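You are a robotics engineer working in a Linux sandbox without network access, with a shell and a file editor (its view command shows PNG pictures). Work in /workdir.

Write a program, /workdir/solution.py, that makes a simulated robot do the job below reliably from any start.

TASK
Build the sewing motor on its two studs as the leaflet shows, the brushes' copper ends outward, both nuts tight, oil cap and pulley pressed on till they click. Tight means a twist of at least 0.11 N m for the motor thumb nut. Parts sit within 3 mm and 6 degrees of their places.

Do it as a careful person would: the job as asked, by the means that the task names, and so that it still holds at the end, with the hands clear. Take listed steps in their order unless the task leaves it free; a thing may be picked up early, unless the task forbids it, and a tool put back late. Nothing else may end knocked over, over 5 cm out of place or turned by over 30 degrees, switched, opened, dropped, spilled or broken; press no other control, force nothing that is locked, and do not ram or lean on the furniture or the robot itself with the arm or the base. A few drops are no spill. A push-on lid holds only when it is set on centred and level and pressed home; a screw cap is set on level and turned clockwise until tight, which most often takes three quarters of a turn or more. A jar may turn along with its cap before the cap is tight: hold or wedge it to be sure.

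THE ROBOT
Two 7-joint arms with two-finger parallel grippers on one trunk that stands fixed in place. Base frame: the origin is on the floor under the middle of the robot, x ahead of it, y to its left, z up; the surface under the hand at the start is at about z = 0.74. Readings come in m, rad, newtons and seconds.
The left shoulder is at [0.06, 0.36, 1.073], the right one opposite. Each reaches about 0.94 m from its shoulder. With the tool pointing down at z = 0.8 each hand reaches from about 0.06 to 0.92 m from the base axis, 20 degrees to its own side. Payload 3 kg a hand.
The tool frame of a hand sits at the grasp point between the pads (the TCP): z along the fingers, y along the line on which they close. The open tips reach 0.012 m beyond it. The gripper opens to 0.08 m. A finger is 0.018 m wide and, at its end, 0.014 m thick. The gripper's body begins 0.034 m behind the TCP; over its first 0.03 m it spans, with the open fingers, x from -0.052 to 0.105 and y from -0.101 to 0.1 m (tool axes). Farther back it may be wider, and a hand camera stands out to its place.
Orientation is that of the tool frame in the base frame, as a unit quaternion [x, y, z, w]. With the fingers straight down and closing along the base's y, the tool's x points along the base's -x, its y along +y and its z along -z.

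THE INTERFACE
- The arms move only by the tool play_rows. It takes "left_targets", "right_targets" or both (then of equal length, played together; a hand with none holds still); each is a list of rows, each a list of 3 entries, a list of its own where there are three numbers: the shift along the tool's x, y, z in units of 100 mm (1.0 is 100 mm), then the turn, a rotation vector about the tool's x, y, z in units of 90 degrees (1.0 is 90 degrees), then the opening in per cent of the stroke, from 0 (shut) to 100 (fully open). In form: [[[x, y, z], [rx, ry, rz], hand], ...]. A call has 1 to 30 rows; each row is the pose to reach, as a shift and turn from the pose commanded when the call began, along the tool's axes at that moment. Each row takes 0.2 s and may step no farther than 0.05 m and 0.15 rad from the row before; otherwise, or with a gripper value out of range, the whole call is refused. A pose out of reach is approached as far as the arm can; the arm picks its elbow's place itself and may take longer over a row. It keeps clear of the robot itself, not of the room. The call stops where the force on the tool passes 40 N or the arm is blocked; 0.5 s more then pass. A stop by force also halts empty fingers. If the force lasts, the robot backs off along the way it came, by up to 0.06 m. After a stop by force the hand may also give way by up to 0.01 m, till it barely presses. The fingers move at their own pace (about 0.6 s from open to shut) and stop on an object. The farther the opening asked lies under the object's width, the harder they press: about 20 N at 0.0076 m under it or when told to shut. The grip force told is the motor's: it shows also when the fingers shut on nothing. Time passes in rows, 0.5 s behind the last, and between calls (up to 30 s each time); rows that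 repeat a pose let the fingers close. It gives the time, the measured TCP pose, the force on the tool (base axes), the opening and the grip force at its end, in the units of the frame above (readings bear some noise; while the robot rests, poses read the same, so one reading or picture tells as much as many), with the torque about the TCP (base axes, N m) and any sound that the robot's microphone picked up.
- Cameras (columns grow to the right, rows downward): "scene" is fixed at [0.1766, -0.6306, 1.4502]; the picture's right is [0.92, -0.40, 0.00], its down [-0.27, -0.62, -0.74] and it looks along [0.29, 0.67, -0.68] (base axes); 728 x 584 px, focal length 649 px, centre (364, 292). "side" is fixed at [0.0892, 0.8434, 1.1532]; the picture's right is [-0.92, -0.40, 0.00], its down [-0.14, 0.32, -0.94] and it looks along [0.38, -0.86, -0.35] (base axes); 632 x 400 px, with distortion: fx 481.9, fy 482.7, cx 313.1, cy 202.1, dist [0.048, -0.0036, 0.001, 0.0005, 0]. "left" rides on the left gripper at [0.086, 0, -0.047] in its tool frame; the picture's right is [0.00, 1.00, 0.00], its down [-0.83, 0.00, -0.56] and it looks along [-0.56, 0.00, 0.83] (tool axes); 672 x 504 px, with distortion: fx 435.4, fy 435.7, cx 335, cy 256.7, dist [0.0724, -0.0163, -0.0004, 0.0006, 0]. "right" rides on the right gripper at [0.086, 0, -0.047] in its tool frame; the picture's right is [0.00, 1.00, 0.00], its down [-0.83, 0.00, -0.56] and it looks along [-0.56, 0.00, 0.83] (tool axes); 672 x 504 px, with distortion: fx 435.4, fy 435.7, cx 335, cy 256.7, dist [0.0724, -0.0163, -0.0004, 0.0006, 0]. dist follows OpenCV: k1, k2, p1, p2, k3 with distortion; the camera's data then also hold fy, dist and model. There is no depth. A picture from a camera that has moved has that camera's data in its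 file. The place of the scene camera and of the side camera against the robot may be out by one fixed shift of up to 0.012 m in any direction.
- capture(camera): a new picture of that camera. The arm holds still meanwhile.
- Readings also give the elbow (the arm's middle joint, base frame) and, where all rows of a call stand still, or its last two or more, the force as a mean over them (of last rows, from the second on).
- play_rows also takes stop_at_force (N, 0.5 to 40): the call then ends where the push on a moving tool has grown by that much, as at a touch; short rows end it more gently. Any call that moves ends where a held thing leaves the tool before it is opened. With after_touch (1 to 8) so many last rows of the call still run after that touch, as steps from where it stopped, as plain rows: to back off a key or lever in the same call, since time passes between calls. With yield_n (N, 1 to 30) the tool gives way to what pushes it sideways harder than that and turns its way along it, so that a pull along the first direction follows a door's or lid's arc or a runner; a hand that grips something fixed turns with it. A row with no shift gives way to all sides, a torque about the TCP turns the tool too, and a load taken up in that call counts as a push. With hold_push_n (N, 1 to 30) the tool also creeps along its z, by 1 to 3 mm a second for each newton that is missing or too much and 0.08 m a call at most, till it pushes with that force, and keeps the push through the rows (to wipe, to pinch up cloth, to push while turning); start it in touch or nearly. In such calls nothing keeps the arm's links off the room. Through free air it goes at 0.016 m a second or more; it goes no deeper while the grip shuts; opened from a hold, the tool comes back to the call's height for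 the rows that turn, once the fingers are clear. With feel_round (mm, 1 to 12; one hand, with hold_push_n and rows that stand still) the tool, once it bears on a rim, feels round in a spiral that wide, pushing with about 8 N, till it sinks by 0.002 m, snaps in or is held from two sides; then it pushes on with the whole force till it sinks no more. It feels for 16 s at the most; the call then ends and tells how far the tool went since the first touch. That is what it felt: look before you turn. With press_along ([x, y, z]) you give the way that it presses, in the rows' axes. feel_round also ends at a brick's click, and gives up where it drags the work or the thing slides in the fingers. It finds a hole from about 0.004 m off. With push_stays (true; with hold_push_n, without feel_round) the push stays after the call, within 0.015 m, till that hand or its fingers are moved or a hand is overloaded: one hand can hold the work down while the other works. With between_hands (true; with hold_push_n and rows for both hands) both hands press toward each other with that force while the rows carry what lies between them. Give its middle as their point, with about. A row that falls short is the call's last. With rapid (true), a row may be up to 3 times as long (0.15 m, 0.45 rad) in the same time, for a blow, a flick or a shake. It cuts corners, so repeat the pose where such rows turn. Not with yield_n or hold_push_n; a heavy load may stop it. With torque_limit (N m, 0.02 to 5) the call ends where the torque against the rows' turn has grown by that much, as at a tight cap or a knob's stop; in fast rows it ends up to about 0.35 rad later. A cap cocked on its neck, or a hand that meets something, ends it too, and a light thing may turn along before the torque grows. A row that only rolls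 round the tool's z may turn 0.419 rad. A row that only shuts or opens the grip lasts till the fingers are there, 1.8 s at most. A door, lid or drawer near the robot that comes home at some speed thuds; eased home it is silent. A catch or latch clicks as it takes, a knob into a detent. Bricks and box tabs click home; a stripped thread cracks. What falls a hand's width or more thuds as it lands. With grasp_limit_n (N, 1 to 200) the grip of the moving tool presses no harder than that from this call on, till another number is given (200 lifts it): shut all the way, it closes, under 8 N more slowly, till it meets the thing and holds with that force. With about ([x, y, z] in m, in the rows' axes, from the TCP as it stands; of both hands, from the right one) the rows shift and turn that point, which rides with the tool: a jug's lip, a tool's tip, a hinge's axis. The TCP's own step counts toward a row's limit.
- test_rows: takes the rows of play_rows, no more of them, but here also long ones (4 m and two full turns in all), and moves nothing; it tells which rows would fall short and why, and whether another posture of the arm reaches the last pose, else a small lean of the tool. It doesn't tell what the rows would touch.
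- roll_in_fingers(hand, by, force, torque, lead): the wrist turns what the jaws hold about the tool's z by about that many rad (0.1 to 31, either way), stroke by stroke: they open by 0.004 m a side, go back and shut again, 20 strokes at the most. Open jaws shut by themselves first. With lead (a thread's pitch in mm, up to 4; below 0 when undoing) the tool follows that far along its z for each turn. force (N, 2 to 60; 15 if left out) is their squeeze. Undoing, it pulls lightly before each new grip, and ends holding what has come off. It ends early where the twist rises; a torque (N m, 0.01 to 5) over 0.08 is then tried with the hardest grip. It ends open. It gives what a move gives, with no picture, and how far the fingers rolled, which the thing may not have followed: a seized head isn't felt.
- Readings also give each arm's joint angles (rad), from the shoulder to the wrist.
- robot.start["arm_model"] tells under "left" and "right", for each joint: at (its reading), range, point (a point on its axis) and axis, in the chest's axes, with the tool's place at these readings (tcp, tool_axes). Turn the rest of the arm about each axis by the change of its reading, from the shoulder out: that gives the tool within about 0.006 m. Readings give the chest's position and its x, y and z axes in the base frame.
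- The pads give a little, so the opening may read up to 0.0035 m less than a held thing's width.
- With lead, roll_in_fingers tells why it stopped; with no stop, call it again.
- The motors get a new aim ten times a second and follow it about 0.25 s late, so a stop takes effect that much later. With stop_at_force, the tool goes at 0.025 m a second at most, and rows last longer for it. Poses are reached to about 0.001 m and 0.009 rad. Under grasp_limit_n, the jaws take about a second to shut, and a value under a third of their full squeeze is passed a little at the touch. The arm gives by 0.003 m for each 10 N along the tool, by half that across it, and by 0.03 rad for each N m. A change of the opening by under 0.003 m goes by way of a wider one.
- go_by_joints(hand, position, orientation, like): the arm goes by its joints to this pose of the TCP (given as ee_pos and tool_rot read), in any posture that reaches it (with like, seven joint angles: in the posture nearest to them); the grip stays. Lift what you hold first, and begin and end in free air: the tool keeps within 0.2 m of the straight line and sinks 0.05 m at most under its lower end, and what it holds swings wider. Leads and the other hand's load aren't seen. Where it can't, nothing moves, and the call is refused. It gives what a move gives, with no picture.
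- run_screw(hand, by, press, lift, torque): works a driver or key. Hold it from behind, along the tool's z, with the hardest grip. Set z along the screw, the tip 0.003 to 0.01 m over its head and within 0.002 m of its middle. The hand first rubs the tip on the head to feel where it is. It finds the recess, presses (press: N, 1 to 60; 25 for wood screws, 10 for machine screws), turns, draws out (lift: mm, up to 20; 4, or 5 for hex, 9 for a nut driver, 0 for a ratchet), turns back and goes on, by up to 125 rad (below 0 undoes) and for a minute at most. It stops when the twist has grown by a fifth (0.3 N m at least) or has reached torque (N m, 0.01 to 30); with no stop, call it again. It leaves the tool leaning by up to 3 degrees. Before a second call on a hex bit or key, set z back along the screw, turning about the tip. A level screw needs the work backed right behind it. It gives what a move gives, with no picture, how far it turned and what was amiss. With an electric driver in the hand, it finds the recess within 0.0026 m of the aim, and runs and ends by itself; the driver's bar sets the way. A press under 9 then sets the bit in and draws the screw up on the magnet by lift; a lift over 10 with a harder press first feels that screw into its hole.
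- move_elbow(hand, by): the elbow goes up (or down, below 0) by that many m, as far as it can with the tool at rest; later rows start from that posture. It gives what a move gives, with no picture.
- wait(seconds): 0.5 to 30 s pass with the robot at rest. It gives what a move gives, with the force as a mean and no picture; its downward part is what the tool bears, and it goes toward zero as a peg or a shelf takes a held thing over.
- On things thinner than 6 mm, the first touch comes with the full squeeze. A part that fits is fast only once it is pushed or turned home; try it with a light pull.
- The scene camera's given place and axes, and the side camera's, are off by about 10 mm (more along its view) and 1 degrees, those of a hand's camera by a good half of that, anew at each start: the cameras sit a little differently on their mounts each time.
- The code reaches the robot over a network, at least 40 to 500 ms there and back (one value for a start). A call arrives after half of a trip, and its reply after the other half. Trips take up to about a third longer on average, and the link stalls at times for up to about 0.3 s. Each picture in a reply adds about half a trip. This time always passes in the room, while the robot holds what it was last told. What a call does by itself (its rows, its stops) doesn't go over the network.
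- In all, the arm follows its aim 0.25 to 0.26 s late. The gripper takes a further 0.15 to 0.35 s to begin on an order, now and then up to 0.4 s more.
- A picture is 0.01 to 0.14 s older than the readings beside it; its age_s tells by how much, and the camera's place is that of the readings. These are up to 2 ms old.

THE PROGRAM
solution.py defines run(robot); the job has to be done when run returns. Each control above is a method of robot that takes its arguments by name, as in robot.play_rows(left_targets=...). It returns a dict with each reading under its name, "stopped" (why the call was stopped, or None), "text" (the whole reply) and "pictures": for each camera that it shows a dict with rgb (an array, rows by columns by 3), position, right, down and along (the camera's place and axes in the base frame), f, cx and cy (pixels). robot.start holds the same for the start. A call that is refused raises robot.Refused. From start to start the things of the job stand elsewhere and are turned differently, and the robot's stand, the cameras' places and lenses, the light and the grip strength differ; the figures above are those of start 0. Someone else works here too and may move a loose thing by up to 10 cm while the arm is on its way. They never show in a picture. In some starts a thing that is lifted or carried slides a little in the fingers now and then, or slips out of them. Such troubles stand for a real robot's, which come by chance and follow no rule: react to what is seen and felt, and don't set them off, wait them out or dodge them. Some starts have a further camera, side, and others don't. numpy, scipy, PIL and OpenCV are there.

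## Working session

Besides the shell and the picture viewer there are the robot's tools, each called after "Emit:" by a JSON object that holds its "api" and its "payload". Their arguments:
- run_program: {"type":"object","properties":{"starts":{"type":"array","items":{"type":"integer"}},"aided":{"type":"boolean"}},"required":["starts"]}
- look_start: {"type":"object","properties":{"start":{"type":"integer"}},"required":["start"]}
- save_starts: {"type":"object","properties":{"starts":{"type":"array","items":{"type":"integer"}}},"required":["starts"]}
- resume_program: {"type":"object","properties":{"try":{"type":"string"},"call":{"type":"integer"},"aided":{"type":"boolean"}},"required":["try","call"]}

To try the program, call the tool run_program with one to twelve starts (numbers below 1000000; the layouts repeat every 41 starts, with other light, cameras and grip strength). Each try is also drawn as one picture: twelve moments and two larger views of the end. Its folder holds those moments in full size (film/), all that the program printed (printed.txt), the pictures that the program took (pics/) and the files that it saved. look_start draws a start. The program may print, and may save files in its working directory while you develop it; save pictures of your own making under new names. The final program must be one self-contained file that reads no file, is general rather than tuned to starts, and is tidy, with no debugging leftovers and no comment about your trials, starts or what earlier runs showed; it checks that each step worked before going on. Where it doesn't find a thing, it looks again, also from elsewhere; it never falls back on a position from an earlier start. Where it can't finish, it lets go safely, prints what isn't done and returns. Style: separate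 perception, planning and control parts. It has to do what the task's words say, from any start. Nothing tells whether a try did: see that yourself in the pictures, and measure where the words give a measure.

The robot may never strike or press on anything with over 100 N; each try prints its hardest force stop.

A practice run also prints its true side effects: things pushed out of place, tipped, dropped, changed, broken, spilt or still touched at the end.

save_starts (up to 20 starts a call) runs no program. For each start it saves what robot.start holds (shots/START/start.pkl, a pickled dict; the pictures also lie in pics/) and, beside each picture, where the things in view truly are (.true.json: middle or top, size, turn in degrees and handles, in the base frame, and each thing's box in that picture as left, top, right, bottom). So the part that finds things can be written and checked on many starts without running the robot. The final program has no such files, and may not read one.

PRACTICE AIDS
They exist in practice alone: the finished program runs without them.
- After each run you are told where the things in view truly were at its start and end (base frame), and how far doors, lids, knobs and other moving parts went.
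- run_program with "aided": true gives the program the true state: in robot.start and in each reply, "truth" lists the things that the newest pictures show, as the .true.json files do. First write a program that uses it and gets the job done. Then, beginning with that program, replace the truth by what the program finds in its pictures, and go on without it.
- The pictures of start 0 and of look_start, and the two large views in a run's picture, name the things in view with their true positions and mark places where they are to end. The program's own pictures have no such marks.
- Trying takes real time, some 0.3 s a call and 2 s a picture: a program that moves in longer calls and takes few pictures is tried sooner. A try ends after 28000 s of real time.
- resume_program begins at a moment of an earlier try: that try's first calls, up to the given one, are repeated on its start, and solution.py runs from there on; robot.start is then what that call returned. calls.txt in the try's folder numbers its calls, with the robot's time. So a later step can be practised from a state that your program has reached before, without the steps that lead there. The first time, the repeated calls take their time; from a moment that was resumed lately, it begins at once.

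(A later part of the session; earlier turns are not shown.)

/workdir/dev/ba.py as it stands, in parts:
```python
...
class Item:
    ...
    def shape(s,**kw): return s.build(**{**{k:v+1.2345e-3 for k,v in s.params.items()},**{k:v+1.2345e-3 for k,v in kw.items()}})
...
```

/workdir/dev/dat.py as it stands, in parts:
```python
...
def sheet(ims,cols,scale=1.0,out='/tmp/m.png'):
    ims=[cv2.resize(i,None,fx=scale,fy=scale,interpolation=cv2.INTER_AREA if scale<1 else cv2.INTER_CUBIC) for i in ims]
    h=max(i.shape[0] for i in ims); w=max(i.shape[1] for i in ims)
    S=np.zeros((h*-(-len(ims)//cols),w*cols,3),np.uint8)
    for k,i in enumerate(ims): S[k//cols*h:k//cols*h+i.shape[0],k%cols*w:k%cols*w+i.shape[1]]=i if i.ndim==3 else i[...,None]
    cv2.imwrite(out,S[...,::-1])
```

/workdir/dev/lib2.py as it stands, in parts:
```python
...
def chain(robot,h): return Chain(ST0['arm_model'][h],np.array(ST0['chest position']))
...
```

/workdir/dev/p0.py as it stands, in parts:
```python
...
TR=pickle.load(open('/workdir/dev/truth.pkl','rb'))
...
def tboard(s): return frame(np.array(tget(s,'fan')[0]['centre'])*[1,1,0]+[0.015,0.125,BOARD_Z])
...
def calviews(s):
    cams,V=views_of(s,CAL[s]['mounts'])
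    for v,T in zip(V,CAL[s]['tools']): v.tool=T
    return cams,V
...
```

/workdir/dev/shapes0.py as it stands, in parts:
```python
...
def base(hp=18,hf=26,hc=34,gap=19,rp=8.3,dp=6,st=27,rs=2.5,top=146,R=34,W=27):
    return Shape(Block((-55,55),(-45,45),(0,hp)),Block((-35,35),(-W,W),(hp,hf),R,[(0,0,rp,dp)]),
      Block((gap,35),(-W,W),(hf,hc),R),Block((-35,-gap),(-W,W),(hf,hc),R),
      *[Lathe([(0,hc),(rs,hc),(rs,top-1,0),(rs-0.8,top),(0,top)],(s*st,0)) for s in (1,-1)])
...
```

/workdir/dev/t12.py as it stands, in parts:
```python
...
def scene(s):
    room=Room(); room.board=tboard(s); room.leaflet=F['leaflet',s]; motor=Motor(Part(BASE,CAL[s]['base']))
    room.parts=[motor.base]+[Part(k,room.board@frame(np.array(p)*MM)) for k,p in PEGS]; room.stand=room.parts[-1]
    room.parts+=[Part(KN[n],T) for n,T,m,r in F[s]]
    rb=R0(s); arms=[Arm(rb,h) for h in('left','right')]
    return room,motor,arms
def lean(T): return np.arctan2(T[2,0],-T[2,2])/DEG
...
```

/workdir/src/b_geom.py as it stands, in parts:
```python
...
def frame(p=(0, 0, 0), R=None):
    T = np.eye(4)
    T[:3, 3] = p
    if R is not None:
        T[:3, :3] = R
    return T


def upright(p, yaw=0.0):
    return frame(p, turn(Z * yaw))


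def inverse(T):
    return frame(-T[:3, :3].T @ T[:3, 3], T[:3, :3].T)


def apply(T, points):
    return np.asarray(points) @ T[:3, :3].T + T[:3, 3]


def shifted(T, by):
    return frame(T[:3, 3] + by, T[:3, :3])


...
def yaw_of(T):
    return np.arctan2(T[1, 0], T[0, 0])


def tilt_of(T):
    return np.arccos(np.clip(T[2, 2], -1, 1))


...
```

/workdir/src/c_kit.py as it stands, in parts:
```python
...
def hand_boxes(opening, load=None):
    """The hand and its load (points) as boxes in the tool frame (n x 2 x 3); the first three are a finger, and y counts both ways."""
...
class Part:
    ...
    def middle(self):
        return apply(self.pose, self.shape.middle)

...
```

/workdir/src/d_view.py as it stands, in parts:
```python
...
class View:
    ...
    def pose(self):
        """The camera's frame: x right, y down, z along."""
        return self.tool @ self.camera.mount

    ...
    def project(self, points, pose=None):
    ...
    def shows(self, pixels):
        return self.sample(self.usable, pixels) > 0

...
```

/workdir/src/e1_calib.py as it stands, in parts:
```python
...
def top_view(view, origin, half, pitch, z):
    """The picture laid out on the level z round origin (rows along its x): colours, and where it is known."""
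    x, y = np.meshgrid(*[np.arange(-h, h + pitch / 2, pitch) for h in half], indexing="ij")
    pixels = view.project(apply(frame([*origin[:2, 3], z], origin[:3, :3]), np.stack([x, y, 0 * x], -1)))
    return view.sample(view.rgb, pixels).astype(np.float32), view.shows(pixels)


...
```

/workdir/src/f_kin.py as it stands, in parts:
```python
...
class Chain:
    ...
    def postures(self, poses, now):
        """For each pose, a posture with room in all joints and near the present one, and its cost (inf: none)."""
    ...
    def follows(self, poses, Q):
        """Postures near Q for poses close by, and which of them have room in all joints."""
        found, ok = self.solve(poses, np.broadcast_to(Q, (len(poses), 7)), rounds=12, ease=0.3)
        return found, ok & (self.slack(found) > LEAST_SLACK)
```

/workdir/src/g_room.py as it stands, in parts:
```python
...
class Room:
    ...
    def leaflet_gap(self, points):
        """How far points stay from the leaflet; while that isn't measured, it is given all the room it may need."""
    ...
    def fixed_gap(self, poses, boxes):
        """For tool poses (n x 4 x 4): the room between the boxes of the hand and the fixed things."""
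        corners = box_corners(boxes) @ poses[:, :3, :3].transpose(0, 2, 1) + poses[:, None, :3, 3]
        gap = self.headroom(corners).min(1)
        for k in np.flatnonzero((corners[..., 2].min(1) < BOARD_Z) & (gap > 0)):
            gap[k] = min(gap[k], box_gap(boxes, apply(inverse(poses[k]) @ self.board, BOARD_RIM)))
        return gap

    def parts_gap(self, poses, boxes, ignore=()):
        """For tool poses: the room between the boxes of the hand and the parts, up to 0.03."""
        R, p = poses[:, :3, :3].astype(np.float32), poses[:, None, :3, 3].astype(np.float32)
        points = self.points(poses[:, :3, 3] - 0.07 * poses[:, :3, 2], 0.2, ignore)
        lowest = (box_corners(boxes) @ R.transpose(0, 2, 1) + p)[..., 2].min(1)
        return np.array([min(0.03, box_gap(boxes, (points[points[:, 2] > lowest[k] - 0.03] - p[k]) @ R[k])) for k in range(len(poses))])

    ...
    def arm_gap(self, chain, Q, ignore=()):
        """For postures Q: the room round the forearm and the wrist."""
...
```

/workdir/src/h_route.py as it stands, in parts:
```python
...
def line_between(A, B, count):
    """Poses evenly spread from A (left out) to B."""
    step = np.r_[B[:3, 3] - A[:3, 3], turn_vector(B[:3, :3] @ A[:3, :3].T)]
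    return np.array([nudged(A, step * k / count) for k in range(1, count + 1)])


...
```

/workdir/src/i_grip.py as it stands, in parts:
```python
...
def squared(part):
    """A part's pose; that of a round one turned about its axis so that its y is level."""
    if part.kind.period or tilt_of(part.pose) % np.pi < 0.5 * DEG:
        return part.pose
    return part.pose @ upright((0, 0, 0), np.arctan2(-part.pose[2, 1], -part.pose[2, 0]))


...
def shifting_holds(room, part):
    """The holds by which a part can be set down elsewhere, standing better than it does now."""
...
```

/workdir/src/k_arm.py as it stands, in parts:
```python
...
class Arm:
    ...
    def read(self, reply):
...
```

```bash
cd /workdir; cat src/i_grip.py dev/t12.py dev/all.py dev/p0.py dev/dat.py
```

```text
# ======================================================================================
# Planning: how to take a part, and where to set it down
# ======================================================================================

HOVER = 0.05


class Pinch:
    """Two opposite faces that the fingers may close on, and the places of touch midway between them (part frame)."""

    def __init__(self, azimuth, width, along, heights):
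        self.azimuth, self.width = azimuth * DEG, width * MM
        self.across = turn(Z * self.azimuth) @ Y
        self.touch = apply(upright((0, 0, 0), self.azimuth), MM * np.array([(x, 0, z) for x in along for z in heights]))


def all_round(width, *bands, azimuths=range(0, 180, 15)):
    return [Pinch(azimuth, width, [0], np.concatenate([np.arange(low, high + 0.1) for low, high in bands])) for azimuth in azimuths]


def flats_and_ends(along, flats, ends):
    return [Pinch(0, 53.8, along, flats)] + all_round(67.8, ends, azimuths=range(50, 131, 20))


# The first pinch of a kind is the one by which it is fitted; for round parts they all are alike.
PINCHES = {BUSH: all_round(15.9, (0.7, 12.7)), WICK: all_round(28, (0.4, 6.4)), FAN: all_round(39.6, (0.3, 7.3)),
           WASHER: all_round(15.9, (0.2, 3.2)), CAP: all_round(33.8, (0.4, 7.4)), SLEEVE: all_round(11.7, (0.4, 9.4)),
           NUT: all_round(17.8, (5, 12.8)), PULLEY: all_round(21.9, (0, 2), (10, 14)), ARMATURE: all_round(33.8, (40, 62)),
           PLATE: flats_and_ends((-3, 0, 3), (0.5, 2, 4, 6), (0.5, 15.5)),
           FIELD: flats_and_ends((-8, -4, 0, 4, 8), range(12, 41, 4), (12, 41)),
           SHIELD: flats_and_ends((-8, -4, 0, 4, 8), (19.5, 22, 24.5), (4, 24)),
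           BRUSH: [Pinch(0, 15.7, (-2.8, -1, 1, 2.8), (3.5, 5.5, 7.5, 9.5, 11.5)), Pinch(90, 5.8, (-4, -2, 0, 2, 4), range(1, 12, 2))]}


class Hold:
    """How the tool sits on a part (in the part's frame), the width between the pads, and how the part is to be set down."""

    def __init__(self, tool, width, cost=0.0, down=None):
        self.tool, self.width, self.cost, self.down = tool, width, cost, down


class Stop:
    """A tool pose to go to, the pose from which it is approached (hover), and the arm's posture there."""

    def __init__(self, index, pose, hover, posture, opening, cost):
        self.index, self.pose, self.hover, self.posture, self.opening, self.cost = index, pose, hover, posture, opening, cost


class Transfer:
    """One arm takes a part; it then fits it, or (with put) sets it down at the pose down."""

    def __init__(self, arm, part, hold, pick, put=None, down=None):
        self.arm, self.part, self.hold, self.pick, self.put, self.down = arm, part, hold, pick, put, down


def squared(part):
    """A part's pose; that of a round one turned about its axis so that its y is level."""
    if part.kind.period or tilt_of(part.pose) % np.pi < 0.5 * DEG:
        return part.pose
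    return part.pose @ upright((0, 0, 0), np.arctan2(-part.pose[2, 1], -part.pose[2, 0]))


def stops(room, arm, poses, hovers, costs, widths, ignore=(), load=None):
    """Those of the poses that the arm reaches and that leave room for open fingers, roughly the best first."""
    poses, hovers, costs = np.array(poses), np.array(hovers), np.array(costs, float)
    costs[[room.fixed_gap(pose[None], hand_boxes(width + 4 * MM))[0] < 0.8 * MM for pose, width in zip(poses, widths)]] = np.inf
    usable = np.flatnonzero(np.isfinite(costs))
    if not len(usable):
        return
    Q, effort = arm.chain.postures(poses[usable], arm.joints)
    waiting = []
    for k in np.argsort(effort + costs[usable])[:np.isfinite(effort).sum()]:
        index, cost = usable[k], effort[k] + costs[usable[k]]
        while waiting and waiting[0].cost <= cost:
            yield waiting.pop(0)
        path = np.array([poses[index], *line_between(poses[index], hovers[index], 4)])
        gaps = {}
        for opening in np.minimum(widths[index] + np.array([14, 9, 4.5]) * MM, FULL_OPENING):
            if room.fixed_gap(path, hand_boxes(opening)).min() > 0.8 * MM:
                gaps[opening] = min(room.parts_gap(path, hand_boxes(opening, load), ignore).min(), (opening - widths[index]) / 2)
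                if gaps[opening] > 4.4 * MM:
                    break
        opening = max(gaps, key=gaps.get, default=None)
        if opening and gaps[opening] > 1 * MM:
            postures, ok = arm.chain.follows(path, Q[k])
            if ok.all() and room.arm_gap(arm.chain, postures[[0, -1]], ignore).min() > 0:
                tight = 0.6 * max(0, 5 - gaps[opening] / MM)
                waiting = sorted(waiting + [Stop(index, poses[index], hovers[index], postures[-1], opening, cost + tight)],
                                 key=lambda stop: stop.cost)
    yield from waiting


def picks(room, arm, part, holds, ignore=()):
    poses = [squared(part) @ hold.tool for hold in holds]
    return stops(room, arm, poses, [pose @ frame(Z * -HOVER) for pose in poses], [hold.cost for hold in holds],
                 [hold.width for hold in holds], [part, *ignore])


def fitting_holds(step):
    """The holds by which a part can be fitted: straight from above."""
    pinches = PINCHES[step.kind][:1] if step.kind.period else PINCHES[step.kind]
    return [Hold(frame(Z * (step.tips + FINGER_TIP), grip_axes(pinch.azimuth + half)) @ frame(X * -step.lead), step.width or pinch.width)
            for pinch in pinches for half in (0, np.pi)]


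def seat_stops(room, arm, motor, step):
    """For the two headings along the studs' line (seat frame: 0 or half a turn): how the arm gets to the seat, if at all."""
    found = {}
    for half, hold in enumerate(fitting_holds(step)[:2]):
        pose = motor.seat(step) @ hold.tool
        pose[2, 3] = max(pose[2, 3], LOWEST_BETWEEN_STUDS)
        hover = pose.copy()
        hover[2, 3] = STUD_TOP + step.tips + FINGER_TIP + 0.027
        stop = next(stops(room, arm, [pose], [hover], [0], [hold.width], motor.parts), None)
        if stop and step.kind is NUT:
            rolled = np.array([pose @ upright((0, 0, 0), roll) for roll in np.linspace(-STROKE, STROKE, 5) / 2])
            postures, ok = arm.chain.follows(rolled, stop.posture)
            clear = room.hand_gap(rolled, stop.opening, ignore=motor.parts).min() > 0.002
            stop = stop if ok.all() and clear and room.arm_gap(arm.chain, postures, motor.parts).min() > 0 else None
        if stop:
            found[half] = stop
    return found


def plan_fitting(room, seats, step, part, ignore=()):
    """The best way to take a part so that it can go straight to its seat; seats has each arm's seat_stops."""
    if tilt_of(part.pose) > 50 * DEG:
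        return None
    plans = []
    for arm, reached in seats.items():
        holds = [hold for k, hold in enumerate(fitting_holds(step)) if reached and (step.kind is not BRUSH or k in reached)]
        pick = next(picks(room, arm, part, holds, ignore), None) if holds else None
        if pick:
            cost = pick.cost + min(stop.cost for stop in reached.values()) + 0.7 * arm.parked
            plans.append((cost, Transfer(arm, part, holds[pick.index], pick)))
    return min(plans, key=lambda plan: plan[0], default=(0, None))[1]


def turns_for(part, pinch):
    """How a part may be turned about a pinch to be set down: upright, or on its side if it is upside down.

    It may be let go somewhat short of that, to settle by itself. Gives (angle, cost) pairs.
    """
    up = squared(part)[2, :3]
    angle = np.arctan2(np.cross(up, Z) @ pinch.across, up[2])
    if abs(angle) < 50 * DEG:
        return [(0, 0)]
    shorts = (0,) if part.kind is ARMATURE else (0, 7, 14, 21)
    if abs(angle) < 135 * DEG:
        return [(np.sign(angle) * short * DEG, short / 5) for short in shorts]
    sides = [side for side in (1, -1) for rest in part.kind.rests if abs(rest[2, 2]) < 0.5
             and (not part.kind.period or turn(pinch.across * side * np.pi / 2)[2] @ rest[2] > 0.9)]
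    return [(side * (90 + short) * DEG, short / 7) for side in sides for short in shorts]


def seat_pads(room, part, pinch, axes, down, lift):
    """Where the pads cover most of a pinch while the tips clear the ground, both as the part lies and as it is set down."""
    pose, centre = squared(part), pinch.touch.mean(0)
    grid = np.array(list(itertools.product(np.arange(-8, 8.1, 1), [0], np.arange(-20, 2, 0.5)))) * MM
    touch = ((pinch.touch - centre) @ axes)[None] - grid[:, None]
    covered = (np.abs(touch[..., 0]) < 7.5 * MM) & (touch[..., 2] > -4 * MM) & (touch[..., 2] < FINGER_TIP - 0.6 * MM)
    spans = [np.where(covered, touch[..., k], -1).max(1) - np.where(covered, touch[..., k], 1).min(1) for k in (0, 2)]
    span = np.where(covered.any(1), np.hypot(*spans), 0)
    tips = centre + (grid[:, None] + box_corners(hand_boxes(pinch.width + 9 * MM)[:1])) @ axes.T
    clear = (room.headroom(apply(pose, tips)).min(1) > 1.1 * MM) & ((tips @ down[2]).min(1) + lift > (part.shape.points @ down[2]).min() + 0.6 * MM)
    merit = np.where(clear & (span > 3 * MM), np.minimum(span, 0.012) - 0.25 * np.abs(grid[:, 0]) - 0.05 * np.abs(grid[:, 2] + 0.004), -1)
    k = merit.argmax()
    return (frame(centre + axes @ grid[k], axes), 250 * (0.012 - merit[k])) if merit[k] > 0 else None


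def shifting_holds(room, part):
    """The holds by which a part can be set down elsewhere, standing better than it does now."""
    holds, R = [], squared(part)[:3, :3]
    tall = part.kind is ARMATURE
    for pinch in PINCHES[part.kind]:
        level = abs((R @ pinch.across)[2])
        if level > (0.47 if part.kind.period else 0.03):
            continue
        for sign, lean in itertools.product((1, -1), np.array([0, 15, -12, -20, -29, 30, 39, 47]) * DEG):
            y = sign * pinch.across
            z = unit(-R[2] + (R[2] @ y) * y)
            axes = np.c_[np.cross(y, z), y, z] @ turn(Y * lean)
            for angle, cost in turns_for(part, pinch):
                down = turn(pinch.across * angle)
                put_lean = np.arctan2((down @ axes)[2, 0], -(down @ axes)[2, 2])
                if (-42 if tall else -30.5) * DEG < put_lean < (79 if tall else 48.5) * DEG:
                    seated = seat_pads(room, part, pinch, axes, down, STAND_DEPTH if tall else 0)
                    if seated:
                        holds.append(Hold(seated[0], pinch.width, seated[1] + cost + abs(lean) + abs(put_lean) + 2 * level, down))
    return holds


def free_spots(room, part, motor, arms):
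    """A few places on the board with room round them, within easy reach of the arms."""
    x, y = np.meshgrid(*[np.arange(0.05 - half, half - 0.045, 0.02) for half in BOARD_HALF])
    spots = apply(room.board, np.c_[x.ravel(), y.ravel(), 0 * x.ravel()])
    cost = 2 * np.linalg.norm(spots - motor.base.middle, axis=1) + 25 * np.maximum(0.13 - room.leaflet_gap(spots), 0)
    for other in room.parts:
        gap = np.linalg.norm((spots - other.middle)[:, :2], axis=1) - other.footprint - part.footprint
        wanted = 0.11 if other.top > BOARD_Z + 0.06 else 0.05
        cost += np.where(gap < 0.015, np.inf, 40 * np.maximum(wanted - gap, 0))
    for arm in arms:
        cost += 20 * np.maximum(np.abs(np.linalg.norm((spots - arm.chain.pivots[0])[:, :2], axis=1) - 0.54) - 0.12, 0)
    chosen = []
    for spot in spots[np.argsort(cost)[:np.isfinite(cost).sum()]]:
        if len(chosen) < 4 and all(np.linalg.norm(spot - other) > 0.05 for other in chosen):
            chosen.append(spot)
    return chosen


def plan_put(room, arm, part, hold, spots, then=lambda down: True):
    """Where to set down a part that is held so: (stop, the part's pose there) or None; then has to agree to that pose."""
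    yaws = np.arange(0, 360, 30) * DEG
    if part.kind is ARMATURE:
        downs = [upright(room.stand.pose[:3, 3] + Z * (room.stand.shape.high[2] - STAND_DEPTH), yaw) for yaw in yaws]
    else:
        downs = [room.rest_pose(part.shape, turn(Z * yaw) @ hold.down, spot) for spot in spots for yaw in yaws]
    poses = [shifted(down @ hold.tool, Z * 0.5 * MM) for down in downs]
    options = stops(room, arm, poses, [shifted(pose, Z * 0.04) for pose in poses], 0.4 * (np.arange(len(poses)) // len(yaws)),
                    [hold.width] * len(poses), [part])
    for stop in itertools.islice(options, 4):
        if then(downs[stop.index]):
            return stop, downs[stop.index]
    return None


def plan_shift(room, arms, motor, part, fitters=(), then=lambda down: True, ignore=()):
    """A way to take a part and set it down where it stands upright and free (the armature: in its stand)."""
    holds = shifting_holds(room, part)
    streams = [zip(picks(room, arm, part, holds, ignore), itertools.repeat(arm)) for arm in arms] if holds else []
    for pick, arm in itertools.islice(heapq.merge(*streams, key=lambda option: option[0].cost), 12):
        spots = free_spots(room, part, motor, [arm] if arm in fitters else [arm, *fitters[:1]])
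        put = plan_put(room, arm, part, holds[pick.index], spots, then) if spots else None
        if put:
            return Transfer(arm, part, holds[pick.index], pick, *put)
    return None


def plan_step(room, arms, motor, step, part):
    """The next transfer towards fitting a part: straight to its seat, else to a better place, else clearing its neighbour away."""
    seats = {arm: seat_stops(room, arm, motor, step) for arm in arms}
    fitters = [arm for arm in arms if seats[arm]]
    if not fitters:
        raise Trouble("no arm reaches the motor")

    def fits_from(down):
        return tilt_of(down) > 50 * DEG or plan_fitting(room, seats, step, Part(part.kind, settled(room, part.shape, down)), [part])

    plan = plan_fitting(room, seats, step, part) or plan_shift(room, arms, motor, part, fitters, fits_from)
    near = sorted((other for other in room.parts if other is not part and other.kind in PINCHES and other not in motor.parts),
                  key=lambda other: np.linalg.norm(other.middle - part.middle) - other.shape.radius)
    for other in near[:3] if plan is None else ():
        if plan_fitting(room, seats, step, part, [other]) or plan_shift(room, arms, motor, part, fitters, fits_from, [other]):
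            plan = plan or plan_shift(room, arms, motor, other)
    if plan is None:
        raise Trouble("no way to take the %s" % part.kind.name)
    return plan


def settled(room, shape, down):
    """How a shape that is let go at a slant will come to lie."""
    if tilt_of(down) < 0.5 * DEG:
        return down
    axis = down[:3, 2]
    wanted = Z if axis[2] > 0.6 else axis * [1, 1, 0]
    return room.rest_pose(shape, swing(axis, wanted) @ down[:3, :3], apply(down, shape.middle))
# planner test on found poses
exec(open('/workdir/dev/p0.py').read())
F=pickle.load(open('/workdir/dev/found.pkl','rb')); KN={k.name:k for k in LOOSE}
class R0:
    def __init__(s,k): s.start=pickle.load(open('/workdir/shots/0/start.pkl','rb'))
def scene(s):
    room=Room(); room.board=tboard(s); room.leaflet=F['leaflet',s]; motor=Motor(Part(BASE,CAL[s]['base']))
    room.parts=[motor.base]+[Part(k,room.board@frame(np.array(p)*MM)) for k,p in PEGS]; room.stand=room.parts[-1]
    room.parts+=[Part(KN[n],T) for n,T,m,r in F[s]]
    rb=R0(s); arms=[Arm(rb,h) for h in('left','right')]
    return room,motor,arms
def lean(T): return np.arctan2(T[2,0],-T[2,2])/DEG
if __name__=='__main__':
  for s in range(*map(int,sys.argv[1:])):
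    room,motor,arms=scene(s); t=time.time(); out=[]
    for st in STEPS:
        c=[p for p in room.parts if p.kind is st.kind and p not in motor.parts]
        if not c: out.append('MISSING '+st.name); continue
        part=min(c,key=lambda p:tilt_of(p.pose))
        for n in range(5):
            try: pl=plan_step(room,arms,motor,st,part)
            except Trouble as e: out.append('**%s: %s'%(st.name,e)); break
            pl.arm.joints=pl.pick.posture
            if pl.put is None:
                if pl.pick.cost>3.5 or pl.pick.opening-pl.hold.width<0.008: out.append('(%s c%.1f o%.0f)'%(st.name,pl.pick.cost,1e3*(pl.pick.opening-pl.hold.width)))
                break
            out.append('%s[%s %s t%.0f l%.0f>%.0f d%.0f c%.0f]'%('' if pl.part is part else 'BLOCK',pl.part.kind.name.split()[-1],pl.arm.side[0],tilt_of(pl.part.pose)/DEG,lean(pl.pick.pose),lean(pl.put.pose),tilt_of(pl.down)/DEG,pl.pick.cost))
            pl.part.pose=settled(room,pl.part.shape,pl.down)
        part.pose=motor.seat(st); motor.parts.append(part)
    print(s,'%.0fs'%(time.time()-t),' '.join(out),flush=True)
import glob,pickle,time,sys,json,os
import cv2; cv2.setNumThreads(1)
for f in sorted(glob.glob('/workdir/src/*.py')): exec(compile(open(f).read(),f,'exec'))
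np.set_printoptions(precision=4,suppress=True,linewidth=200)
exec(open('/workdir/dev/all.py').read()); sys.path.insert(0,'/workdir/dev')
from dat import *
TR=pickle.load(open('/workdir/dev/truth.pkl','rb'))
def views_of(s,mounts=None):
    cams={h:Camera(h) for h in ('left','right')}; V=[]
    if mounts:
        for h in cams: cams[h].mount=mounts[h]
    for c in load(s):
        v=View(c,cams[c['hand']],c['tcp'][:3,3],c['width']); v.tag=c['tag']; v.of=c.get('of'); v.truth=c['truth']; V.append(v)
    return cams,V
def tget(s,n): return [t for t in TR[s] if n in t['name']]
def tboard(s): return frame(np.array(tget(s,'fan')[0]['centre'])*[1,1,0]+[0.015,0.125,BOARD_Z])
def tbase(s):
    b=tget(s,'lower')[0]; return upright([*b['centre'][:2],BOARD_Z],b['yaw']*DEG)
def draw(v,items,zoom=1,box=None,gamma=0.7,screens=()):
    im=(255*(v.rgb/255.)**gamma).astype(np.uint8)
    im[cv2.morphologyEx(v.usable,cv2.MORPH_GRADIENT,np.ones((2,2),np.uint8))>0]=(0,255,255)
    o=np.zeros(2)
    if box is not None:
        c,r=box; o=np.round(np.array(c)-r); im=cv2.warpAffine(im,np.array([[1,0,-o[0]],[0,1,-o[1]]],float),(2*r,2*r))
    im=cv2.resize(im,None,fx=zoom,fy=zoom,interpolation=cv2.INTER_CUBIC)
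    for sh,T in items:
        O=Outline.of(v,sh,T,screens,most=3000)
        if len(O.points)<2: continue
        s=O.support(T)
        for p,w in zip(O.placed(T)[0],s): cv2.circle(im,tuple(np.round(((p-o+0.5)*zoom-0.5)*8).astype(int)),6,(0,255,0) if w>0.3 else (255,0,255),-1,cv2.LINE_AA,3)
    return im
CAL=pickle.load(open('/workdir/dev/cal.pkl','rb')) if os.path.exists('/workdir/dev/cal.pkl') else {}
def calviews(s):
    cams,V=views_of(s,CAL[s]['mounts'])
    for v,T in zip(V,CAL[s]['tools']): v.tool=T
    return cams,V
def nearviews(name):
    C=pickle.load(open('/workdir/dev/near.pkl','rb')); out=[]
    for s,i,t,f,png,m,h in C[[k for k in C if name in k][0]]:
        v=View.__new__(View); v.__dict__.update(f); v.rgb=cv2.imdecode(png,1); v.camera=Camera(h); v.camera.mount=m; v.mask_fingers(); v.s=s; v.of=t; out.append(v)
    return out
import pickle,glob,cv2,numpy as np
def load(s):
    d=sorted(glob.glob(f'/workdir/runs/*_start{s}/data.pkl'))[-1]
    D=pickle.load(open(d,'rb'))
    for c in D: c['rgb']=cv2.imdecode(c['rgb'],1)
    return D
def sheet(ims,cols,scale=1.0,out='/tmp/m.png'):
    ims=[cv2.resize(i,None,fx=scale,fy=scale,interpolation=cv2.INTER_AREA if scale<1 else cv2.INTER_CUBIC) for i in ims]
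    h=max(i.shape[0] for i in ims); w=max(i.shape[1] for i in ims)
    S=np.zeros((h*-(-len(ims)//cols),w*cols,3),np.uint8)
    for k,i in enumerate(ims): S[k//cols*h:k//cols*h+i.shape[0],k%cols*w:k%cols*w+i.shape[1]]=i if i.ndim==3 else i[...,None]
    cv2.imwrite(out,S[...,::-1])
```

View /workdir/start0/pics/000_scene.png

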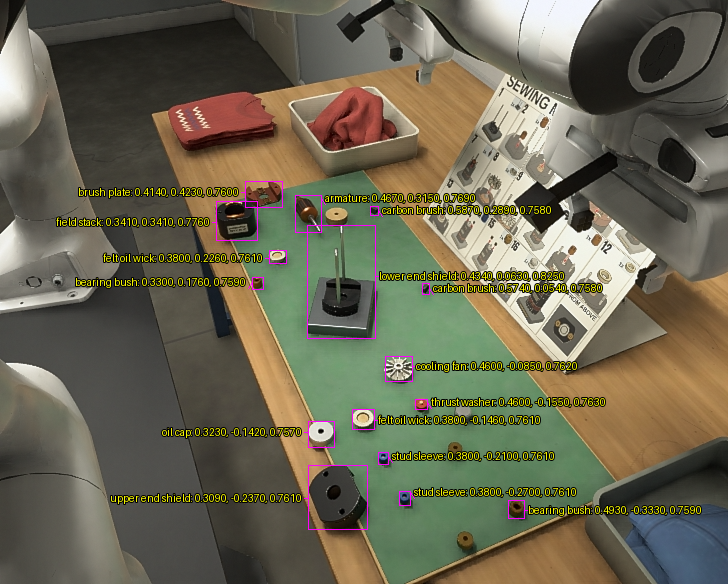

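```bash
cd /workdir; export OMP_NUM_THREADS=1 OPENBLAS_NUM_THREADS=1; cat > dev/t14.py <<'E'
exec(open('/workdir/dev/t12.py').read().split("if __name__")[0])
for s in map(int,sys.argv[1:]):
    room,motor,arms=scene(s)
    print(s,'board',room.board[:2,3],'base',motor.base.pose[:2,3],round(yaw_of(motor.base.pose)/DEG))
    for p in room.parts[8:]:
        l=apply(inverse(room.board),p.middle)
        near=min((o for o in room.parts if o is not p),key=lambda o:np.linalg.norm(o.middle-p.middle)-o.shape.radius)
        print('  %-14s at %s local %s tilt %3.0f yaw %4.0f axis %s near %s %.0f head %.0f'%(p.kind.name,p.middle.round(3),l[:2].round(3),tilt_of(p.pose)/DEG,yaw_of(p.pose)/DEG,p.pose[:3,2].round(2),near.kind.name,1e3*np.linalg.norm((near.middle-p.middle)[:2]),1e3*room.leaflet_gap(p.middle)))
E
python dev/t14.py 42 43 44 48
```

```text
42 board [0.575 0.04 ] base [0.615  0.0391] -104
  field stack    at [0.464 0.415 0.776] local [-0.111  0.375] tilt   0 yaw  162 axis [0. 0. 1.] near brush plate 116 head 327
  armature       at [0.48  0.17  0.769] local [-0.095  0.13 ] tilt  90 yaw  159 axis [-0.94  0.35  0.  ] near oil wick 56 head 296
  upper shield   at [ 0.65  -0.18   0.764] local [ 0.075 -0.22 ] tilt   0 yaw   12 axis [-0. -0.  1.] near thrust washer 94 head 117
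  brush plate    at [0.575 0.381 0.76 ] local [-0.     0.341] tilt   0 yaw  105 axis [-0. -0.  1.] near armature stand 95 head 217
  pulley         at [ 0.686 -0.325  0.76 ] local [ 0.111 -0.365] tilt   0 yaw    1 axis [-0.  0.  1.] near thumb nut 94 head 173
  oil cap        at [0.455 0.1   0.757] local [-0.12  0.06] tilt   0 yaw    1 axis [ 0. -0.  1.] near armature 75 head 311
  bearing bush   at [0.541 0.133 0.759] local [-0.034  0.093] tilt   0 yaw    0 axis [-0. -0.  1.] near armature 72 head 234
  bearing bush   at [0.435 0.208 0.759] local [-0.14   0.168] tilt   0 yaw   -0 axis [ 0. -0.  1.] near armature 58 head 336
  carbon brush   at [0.553 0.201 0.758] local [-0.022  0.161] tilt   0 yaw   11 axis [0. 0. 1.] near armature 79 head 226
  thumb nut      at [ 0.46  -0.034  0.759] local [-0.115 -0.074] tilt   0 yaw    0 axis [ 0. -0.  1.] near motor base 171 head 299
  thumb nut      at [ 0.622 -0.393  0.747] local [ 0.047 -0.433] tilt 180 yaw -180 axis [ 0.  0. -1.] near pulley 94 head 244
  carbon brush   at [0.695 0.088 0.758] local [0.12  0.048] tilt   0 yaw -105 axis [-0. -0.  1.] near motor base 94 head 88
43 board [ 0.425 -0.01 ] base [0.53   0.0341] -86
  field stack    at [0.545 0.274 0.776] local [0.12  0.284] tilt   0 yaw   18 axis [-0. -0.  1.] near armature stand 85 head 85
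  armature       at [0.384 0.225 0.769] local [-0.041  0.235] tilt  90 yaw  -20 axis [-0.93  0.36 -0.  ] near oil wick 73 head 228
  upper shield   at [ 0.595 -0.343  0.76 ] local [ 0.17  -0.333] tilt  17 yaw   85 axis [ 0.29 -0.01  0.96] near thumb nut 70 head 109
  brush plate    at [0.334 0.037 0.76 ] local [-0.091  0.047] tilt   0 yaw   54 axis [ 0. -0.  1.] near bearing bush 81 head 286
  oil cap        at [ 0.329 -0.393  0.757] local [-0.096 -0.383] tilt   0 yaw    1 axis [0. 0. 1.] near stud sleeve 73 head 324
  thumb nut      at [ 0.368 -0.242  0.759] local [-0.057 -0.232] tilt   0 yaw    0 axis [-0. -0.  1.] near stud sleeve 42 head 277
  bearing bush   at [ 0.332 -0.044  0.759] local [-0.093 -0.034] tilt   0 yaw    1 axis [ 0. -0.  1.] near brush plate 81 head 294
  thumb nut      at [ 0.526 -0.354  0.759] local [ 0.101 -0.344] tilt   0 yaw    7 axis [0. 0. 1.] near upper shield 70 head 140
  carbon brush   at [0.441 0.061 0.758] local [0.016 0.071] tilt   0 yaw   45 axis [0. 0. 1.] near motor base 93 head 184
  bearing bush   at [ 0.242 -0.029  0.747] local [-0.183 -0.019] tilt   0 yaw   -0 axis [-0. -0.  1.] near brush plate 113 head 371
  carbon brush   at [0.404 0.105 0.758] local [-0.021  0.115] tilt   0 yaw   35 axis [ 0. -0.  1.] near carbon brush 58 head 215
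  pulley         at [ 0.318 -0.113  0.76 ] local [-0.107 -0.103] tilt   0 yaw   -4 axis [ 0. -0.  1.] near bearing bush 70 head 313
44 board [ 0.425 -0.01 ] base [ 0.336  -0.0038] -17
  field stack    at [ 0.439 -0.075  0.776] local [ 0.014 -0.065] tilt   0 yaw   72 axis [-0.  0.  1.] near motor base 125 head 188
  armature       at [0.519 0.311 0.769] local [0.094 0.321] tilt  90 yaw  173 axis [-0.99  0.13  0.  ] near brush plate 82 head 93
  upper shield   at [ 0.528 -0.139  0.764] local [ 0.103 -0.129] tilt   0 yaw   95 axis [-0.  0.  1.] near field stack 110 head 105
  brush plate    at [0.445 0.346 0.76 ] local [0.02  0.356] tilt   0 yaw   85 axis [0. 0. 1.] near armature 82 head 157
  thumb nut      at [ 0.39  -0.394  0.759] local [-0.035 -0.384] tilt   0 yaw   -0 axis [-0. -0.  1.] near stud sleeve 95 head 243
  bearing bush   at [ 0.284 -0.113  0.759] local [-0.141 -0.103] tilt   0 yaw   -0 axis [-0. -0.  1.] near motor base 120 head 327
  bearing bush   at [0.471 0.171 0.759] local [0.046 0.181] tilt   0 yaw   -0 axis [-0. -0.  1.] near armature stand 74 head 140
  oil cap        at [ 0.254 -0.339  0.751] local [-0.171 -0.329] tilt  22 yaw    3 axis [-0.38 -0.02  0.93] near stud sleeve 78 head 363
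  carbon brush   at [0.543 0.045 0.758] local [0.118 0.055] tilt   0 yaw   -8 axis [ 0. -0.  1.] near field stack 159 head 80
  thumb nut      at [ 0.59  -0.344  0.747] local [ 0.165 -0.334] tilt   0 yaw   -1 axis [ 0. -0.  1.] near pulley 127 head 190
  carbon brush   at [0.243 0.17  0.746] local [-0.182  0.18 ] tilt   0 yaw  104 axis [ 0. -0.  1.] near oil wick 87 head 346
  pulley         at [ 0.493 -0.262  0.76 ] local [ 0.068 -0.252] tilt   0 yaw    0 axis [0. 0. 1.] near upper shield 127 head 141
48 board [ 0.525 -0.01 ] base [0.5362 0.0062] 89
  field stack    at [0.526 0.362 0.776] local [0.001 0.372] tilt   0 yaw  171 axis [-0. -0.  1.] near bearing bush 76 head 241
  armature       at [0.458 0.036 0.769] local [-0.067  0.046] tilt  90 yaw   94 axis [-0.06  1.    0.  ] near motor base 83 head 277
  upper shield   at [ 0.631 -0.19   0.764] local [ 0.106 -0.18 ] tilt   0 yaw  159 axis [-0.  0.  1.] near thumb nut 111 head 99
  brush plate    at [0.622 0.171 0.76 ] local [0.097 0.181] tilt   0 yaw   12 axis [0. 0. 1.] near armature stand 93 head 132
  oil cap        at [ 0.349 -0.153  0.745] local [-0.176 -0.143] tilt   0 yaw    1 axis [ 0. -0.  1.] near oil wick 92 head 355
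  bearing bush   at [ 0.61  -0.349  0.759] local [ 0.085 -0.339] tilt   0 yaw   -3 axis [-0.  0.  1.] near thumb nut 125 head 136
  thumb nut      at [ 0.716 -0.261  0.747] local [ 0.191 -0.251] tilt 180 yaw  180 axis [-0.  0. -1.] near upper shield 111 head 40
  thumb nut      at [ 0.516 -0.431  0.747] local [-0.009 -0.421] tilt   0 yaw   -0 axis [-0. -0.  1.] near bearing bush 125 head 225
  bearing bush   at [0.481 0.3   0.759] local [-0.044  0.31 ] tilt   0 yaw   -0 axis [-0. -0.  1.] near field stack 76 head 272
  carbon brush   at [ 0.389 -0.008  0.758] local [-0.136  0.002] tilt   0 yaw  -28 axis [-0. -0.  1.] near armature 82 head 333
  pulley         at [ 0.396 -0.293  0.76 ] local [-0.129 -0.283] tilt   0 yaw   -0 axis [-0. -0.  1.] near stud sleeve 43 head 307
  carbon brush   at [0.408 0.125 0.758] local [-0.117  0.135] tilt   0 yaw  115 axis [-0.  0.  1.] near armature 102 head 326
```

```bash
cd /workdir; export OMP_NUM_THREADS=1 OPENBLAS_NUM_THREADS=1; cat > dev/t15.py <<'E'
exec(open('/workdir/dev/t12.py').read().split("if __name__")[0])
import collections
def why(room,arm,poses,hovers,widths,ignore):
    out=[]
    poses=np.array(poses); Q,eff=arm.chain.postures(poses,arm.joints)
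    for T,H,w,q,e in zip(poses,hovers,widths,Q,eff):
        path=np.array([T,*line_between(T,H,4)])
        if room.fixed_gap(T[None],hand_boxes(w+4*MM))[0]<0.8*MM: r='fixed'
        elif not np.isfinite(e): r='reach'
        elif room.fixed_gap(path,hand_boxes(w+4.5*MM)).min()<0.8*MM: r='fixedpath'
        elif room.parts_gap(path,hand_boxes(w+4.5*MM),ignore).min()<1*MM: r='parts'
        else:
            P,ok=arm.chain.follows(path,q)
            r='follow' if not ok.all() else 'armgap' if room.arm_gap(arm.chain,P[[0,-1]],ignore).min()<=0 else 'ok'
        out.append(r)
    return out
s=int(sys.argv[1]); room,motor,arms=scene(s)
part=[p for p in room.parts if sys.argv[2] in p.kind.name and p.kind in PINCHES][int(sys.argv[3]) if len(sys.argv)>3 else 0]
holds=shifting_holds(room,part); print(len(holds),'holds')
for arm in arms:
    poses=[squared(part)@h.tool for h in holds]
    if not poses: continue
    W=why(room,arm,poses,[p@frame(Z*-HOVER) for p in poses],[h.width for h in holds],[part])
    print(arm.side,collections.Counter(W))
    if len(holds)<30:
        for T,h,w in zip(poses,holds,W): print('   lean %.0f head %.0f z %.1f %s'%(lean(T),yaw_of(T)/DEG,1e3*(T[2,3]-BOARD_Z),w))
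    for h,w in list(zip(holds,W))[:30]:
        if w=='ok' and part.kind is ARMATURE:
            downs=[upright(room.stand.pose[:3, 3] + Z * (room.stand.shape.high[2] - STAND_DEPTH), yaw) for yaw in np.arange(0,360,30)*DEG]
            P=[d@h.tool for d in downs]
            print('   put lean %.0f z %.1f'%(lean(P[0]),1e3*(P[0][2,3]-BOARD_Z)),why(room,arm,P,[shifted(p,Z*0.04) for p in P],[h.width]*12,[part]))
E
python dev/t15.py 43 armature; python dev/t15.py 44 armature;  python dev/t15.py 48 armature; python dev/t15.py 42 nut 1; python dev/t15.py 48 nut 0
```

```text
3 holds
left Counter({'reach': 2, 'follow': 1})
   lean -12 head 159 z 20.8 follow
   lean -20 head 159 z 20.6 reach
   lean -29 head 159 z 20.4 reach
right Counter({'armgap': 3})
   lean -12 head 159 z 20.8 armgap
   lean -20 head 159 z 20.6 armgap
   lean -29 head 159 z 20.4 armgap
3 holds
left Counter({'fixed': 3})
   lean -12 head 173 z 20.8 fixed
   lean -20 head 173 z 20.6 fixed
   lean -29 head 173 z 20.4 fixed
right Counter({'fixed': 3})
   lean -12 head 173 z 20.8 fixed
   lean -20 head 173 z 20.6 fixed
   lean -29 head 173 z 20.4 fixed
3 holds
left Counter({'parts': 3})
   lean -12 head 94 z 20.8 parts
   lean -20 head 94 z 20.7 parts
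   lean -29 head 94 z 20.4 parts
right Counter({'parts': 3})
   lean -12 head 94 z 20.8 parts
   lean -20 head 94 z 20.7 parts
   lean -29 head 94 z 20.4 parts
0 holds
82 holds
left Counter({'fixed': 69, 'reach': 13})
right Counter({'fixed': 69, 'armgap': 5, 'fixedpath': 4, 'parts': 4})
```

```bash
cd /workdir; export OMP_NUM_THREADS=1 OPENBLAS_NUM_THREADS=1; cat > dev/t16.py <<'E'
exec(open('/workdir/dev/p0.py').read())
ims=[]
for s in map(int,sys.argv[1:]):
    cams,V=calviews(s); b=tboard(s)
    H=[v for v in V if v.tag.startswith('high')] or V[:2]
    acc=None
    for v in H:
        rgb,k=top_view(v,b,(0.3,0.66),0.002,TABLE_Z)
        w=k[...,None]*1.0
        if acc is None: acc=rgb*w; half=rgb.shape[1]//2
        else:
            sl=slice(half,None) if v.eye[1]>b[1,3] else slice(0,half)
            acc[:,sl]=(rgb*w)[:,sl]
    im=np.ascontiguousarray(acc[::-1,::-1]).astype(np.uint8)
    cv2.putText(im,str(s),(5,20),0,0.7,(255,255,0),2)
    ims.append(im)
sheet(ims,2)
print(set(t['name'] for t in TR[42]))
E
python dev/t16.py 42 43 44 45 46 47 48 49
```

```text
{'stud sleeve', 'armature', 'felt oil wick', 'brush plate', 'oil cap', 'thrust washer', 'lower end shield', 'upper end shield', 'cooling fan', 'carbon brush', 'bearing bush', 'field stack'}
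```

View /tmp/m.png

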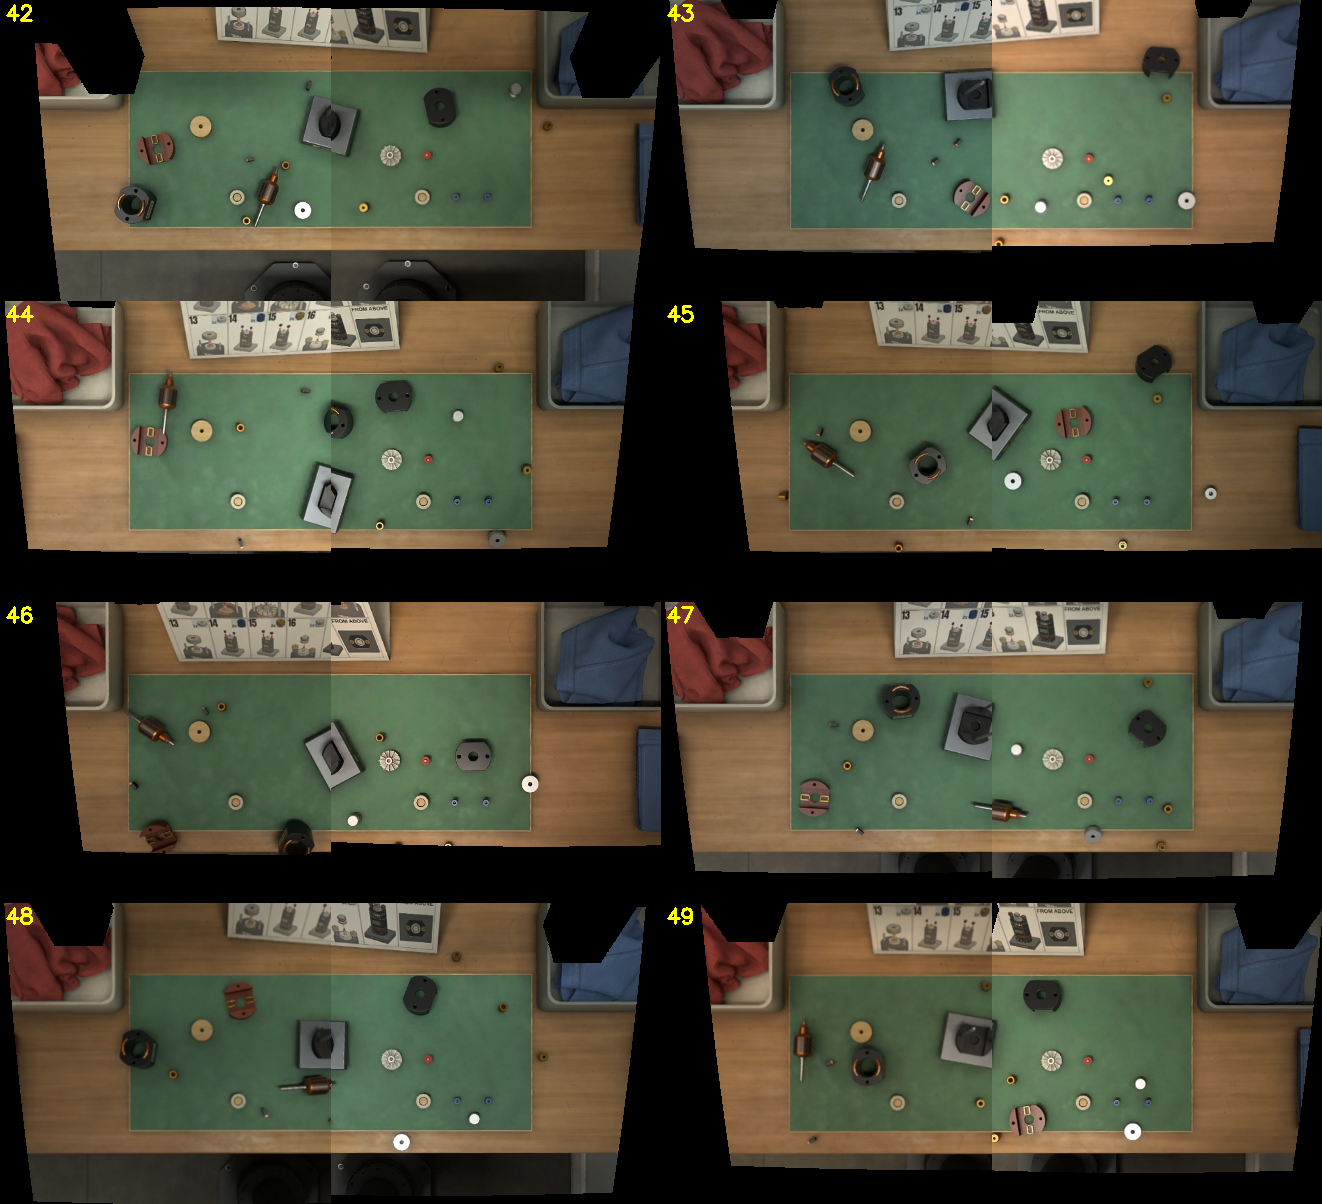

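```bash
cd /workdir; export OMP_NUM_THREADS=1 OPENBLAS_NUM_THREADS=1; cat > dev/t17.py <<'E'
exec(open('/workdir/dev/p0.py').read())
ims=[]
for s,sg in ((43,1),(47,1),(44,-1),(48,-1)):
    cams,V=calviews(s); b=tboard(s)
    c=b@frame([0.1,sg*0.44,0])
    H=[v for v in V if v.shows(v.project(c[:3,3]+[-0.02,-sg*0.02,0.07])) and v.eye[2]>0.95]
    print(s,[(v.tag,apply(inverse(b),v.eye).round(2)) for v in H])
    for z in (0.80,0.81,0.82,0.83):
        acc=[]
        for v in H[:3]:
            rgb,k=top_view(v,c,(0.08,0.08),0.0005,z); g=cv2.GaussianBlur(rgb.mean(2),(0,0),1.5)*k
            acc.append(g/np.median(g[k])*110)
        while len(acc)<3: acc.append(acc[0])
        im=np.ascontiguousarray(np.clip(np.stack(acc,-1),0,255)[::-1,::-1]).astype(np.uint8)
        for k in range(0,321,40): cv2.line(im,(k,0),(k,6),(255,255,0)); cv2.line(im,(0,k),(6,k),(255,255,0))
        cv2.putText(im,'%d %.2f'%(s,z),(10,30),0,0.6,(255,255,0),2); ims.append(im)
sheet(ims,4)
E
python dev/t17.py
```

```text
43 [('high', array([0.02, 0.21, 0.55])), ('mid', array([0.1 , 0.33, 0.34]))]
47 [('high', array([-0.03,  0.21,  0.53])), ('mid', array([0.1 , 0.33, 0.33]))]
44 [('high', array([ 0.02, -0.19,  0.52])), ('mid', array([ 0.1 , -0.33,  0.32]))]
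48 [('high', array([-0.08, -0.19,  0.53])), ('mid', array([ 0.1 , -0.33,  0.33]))]
```

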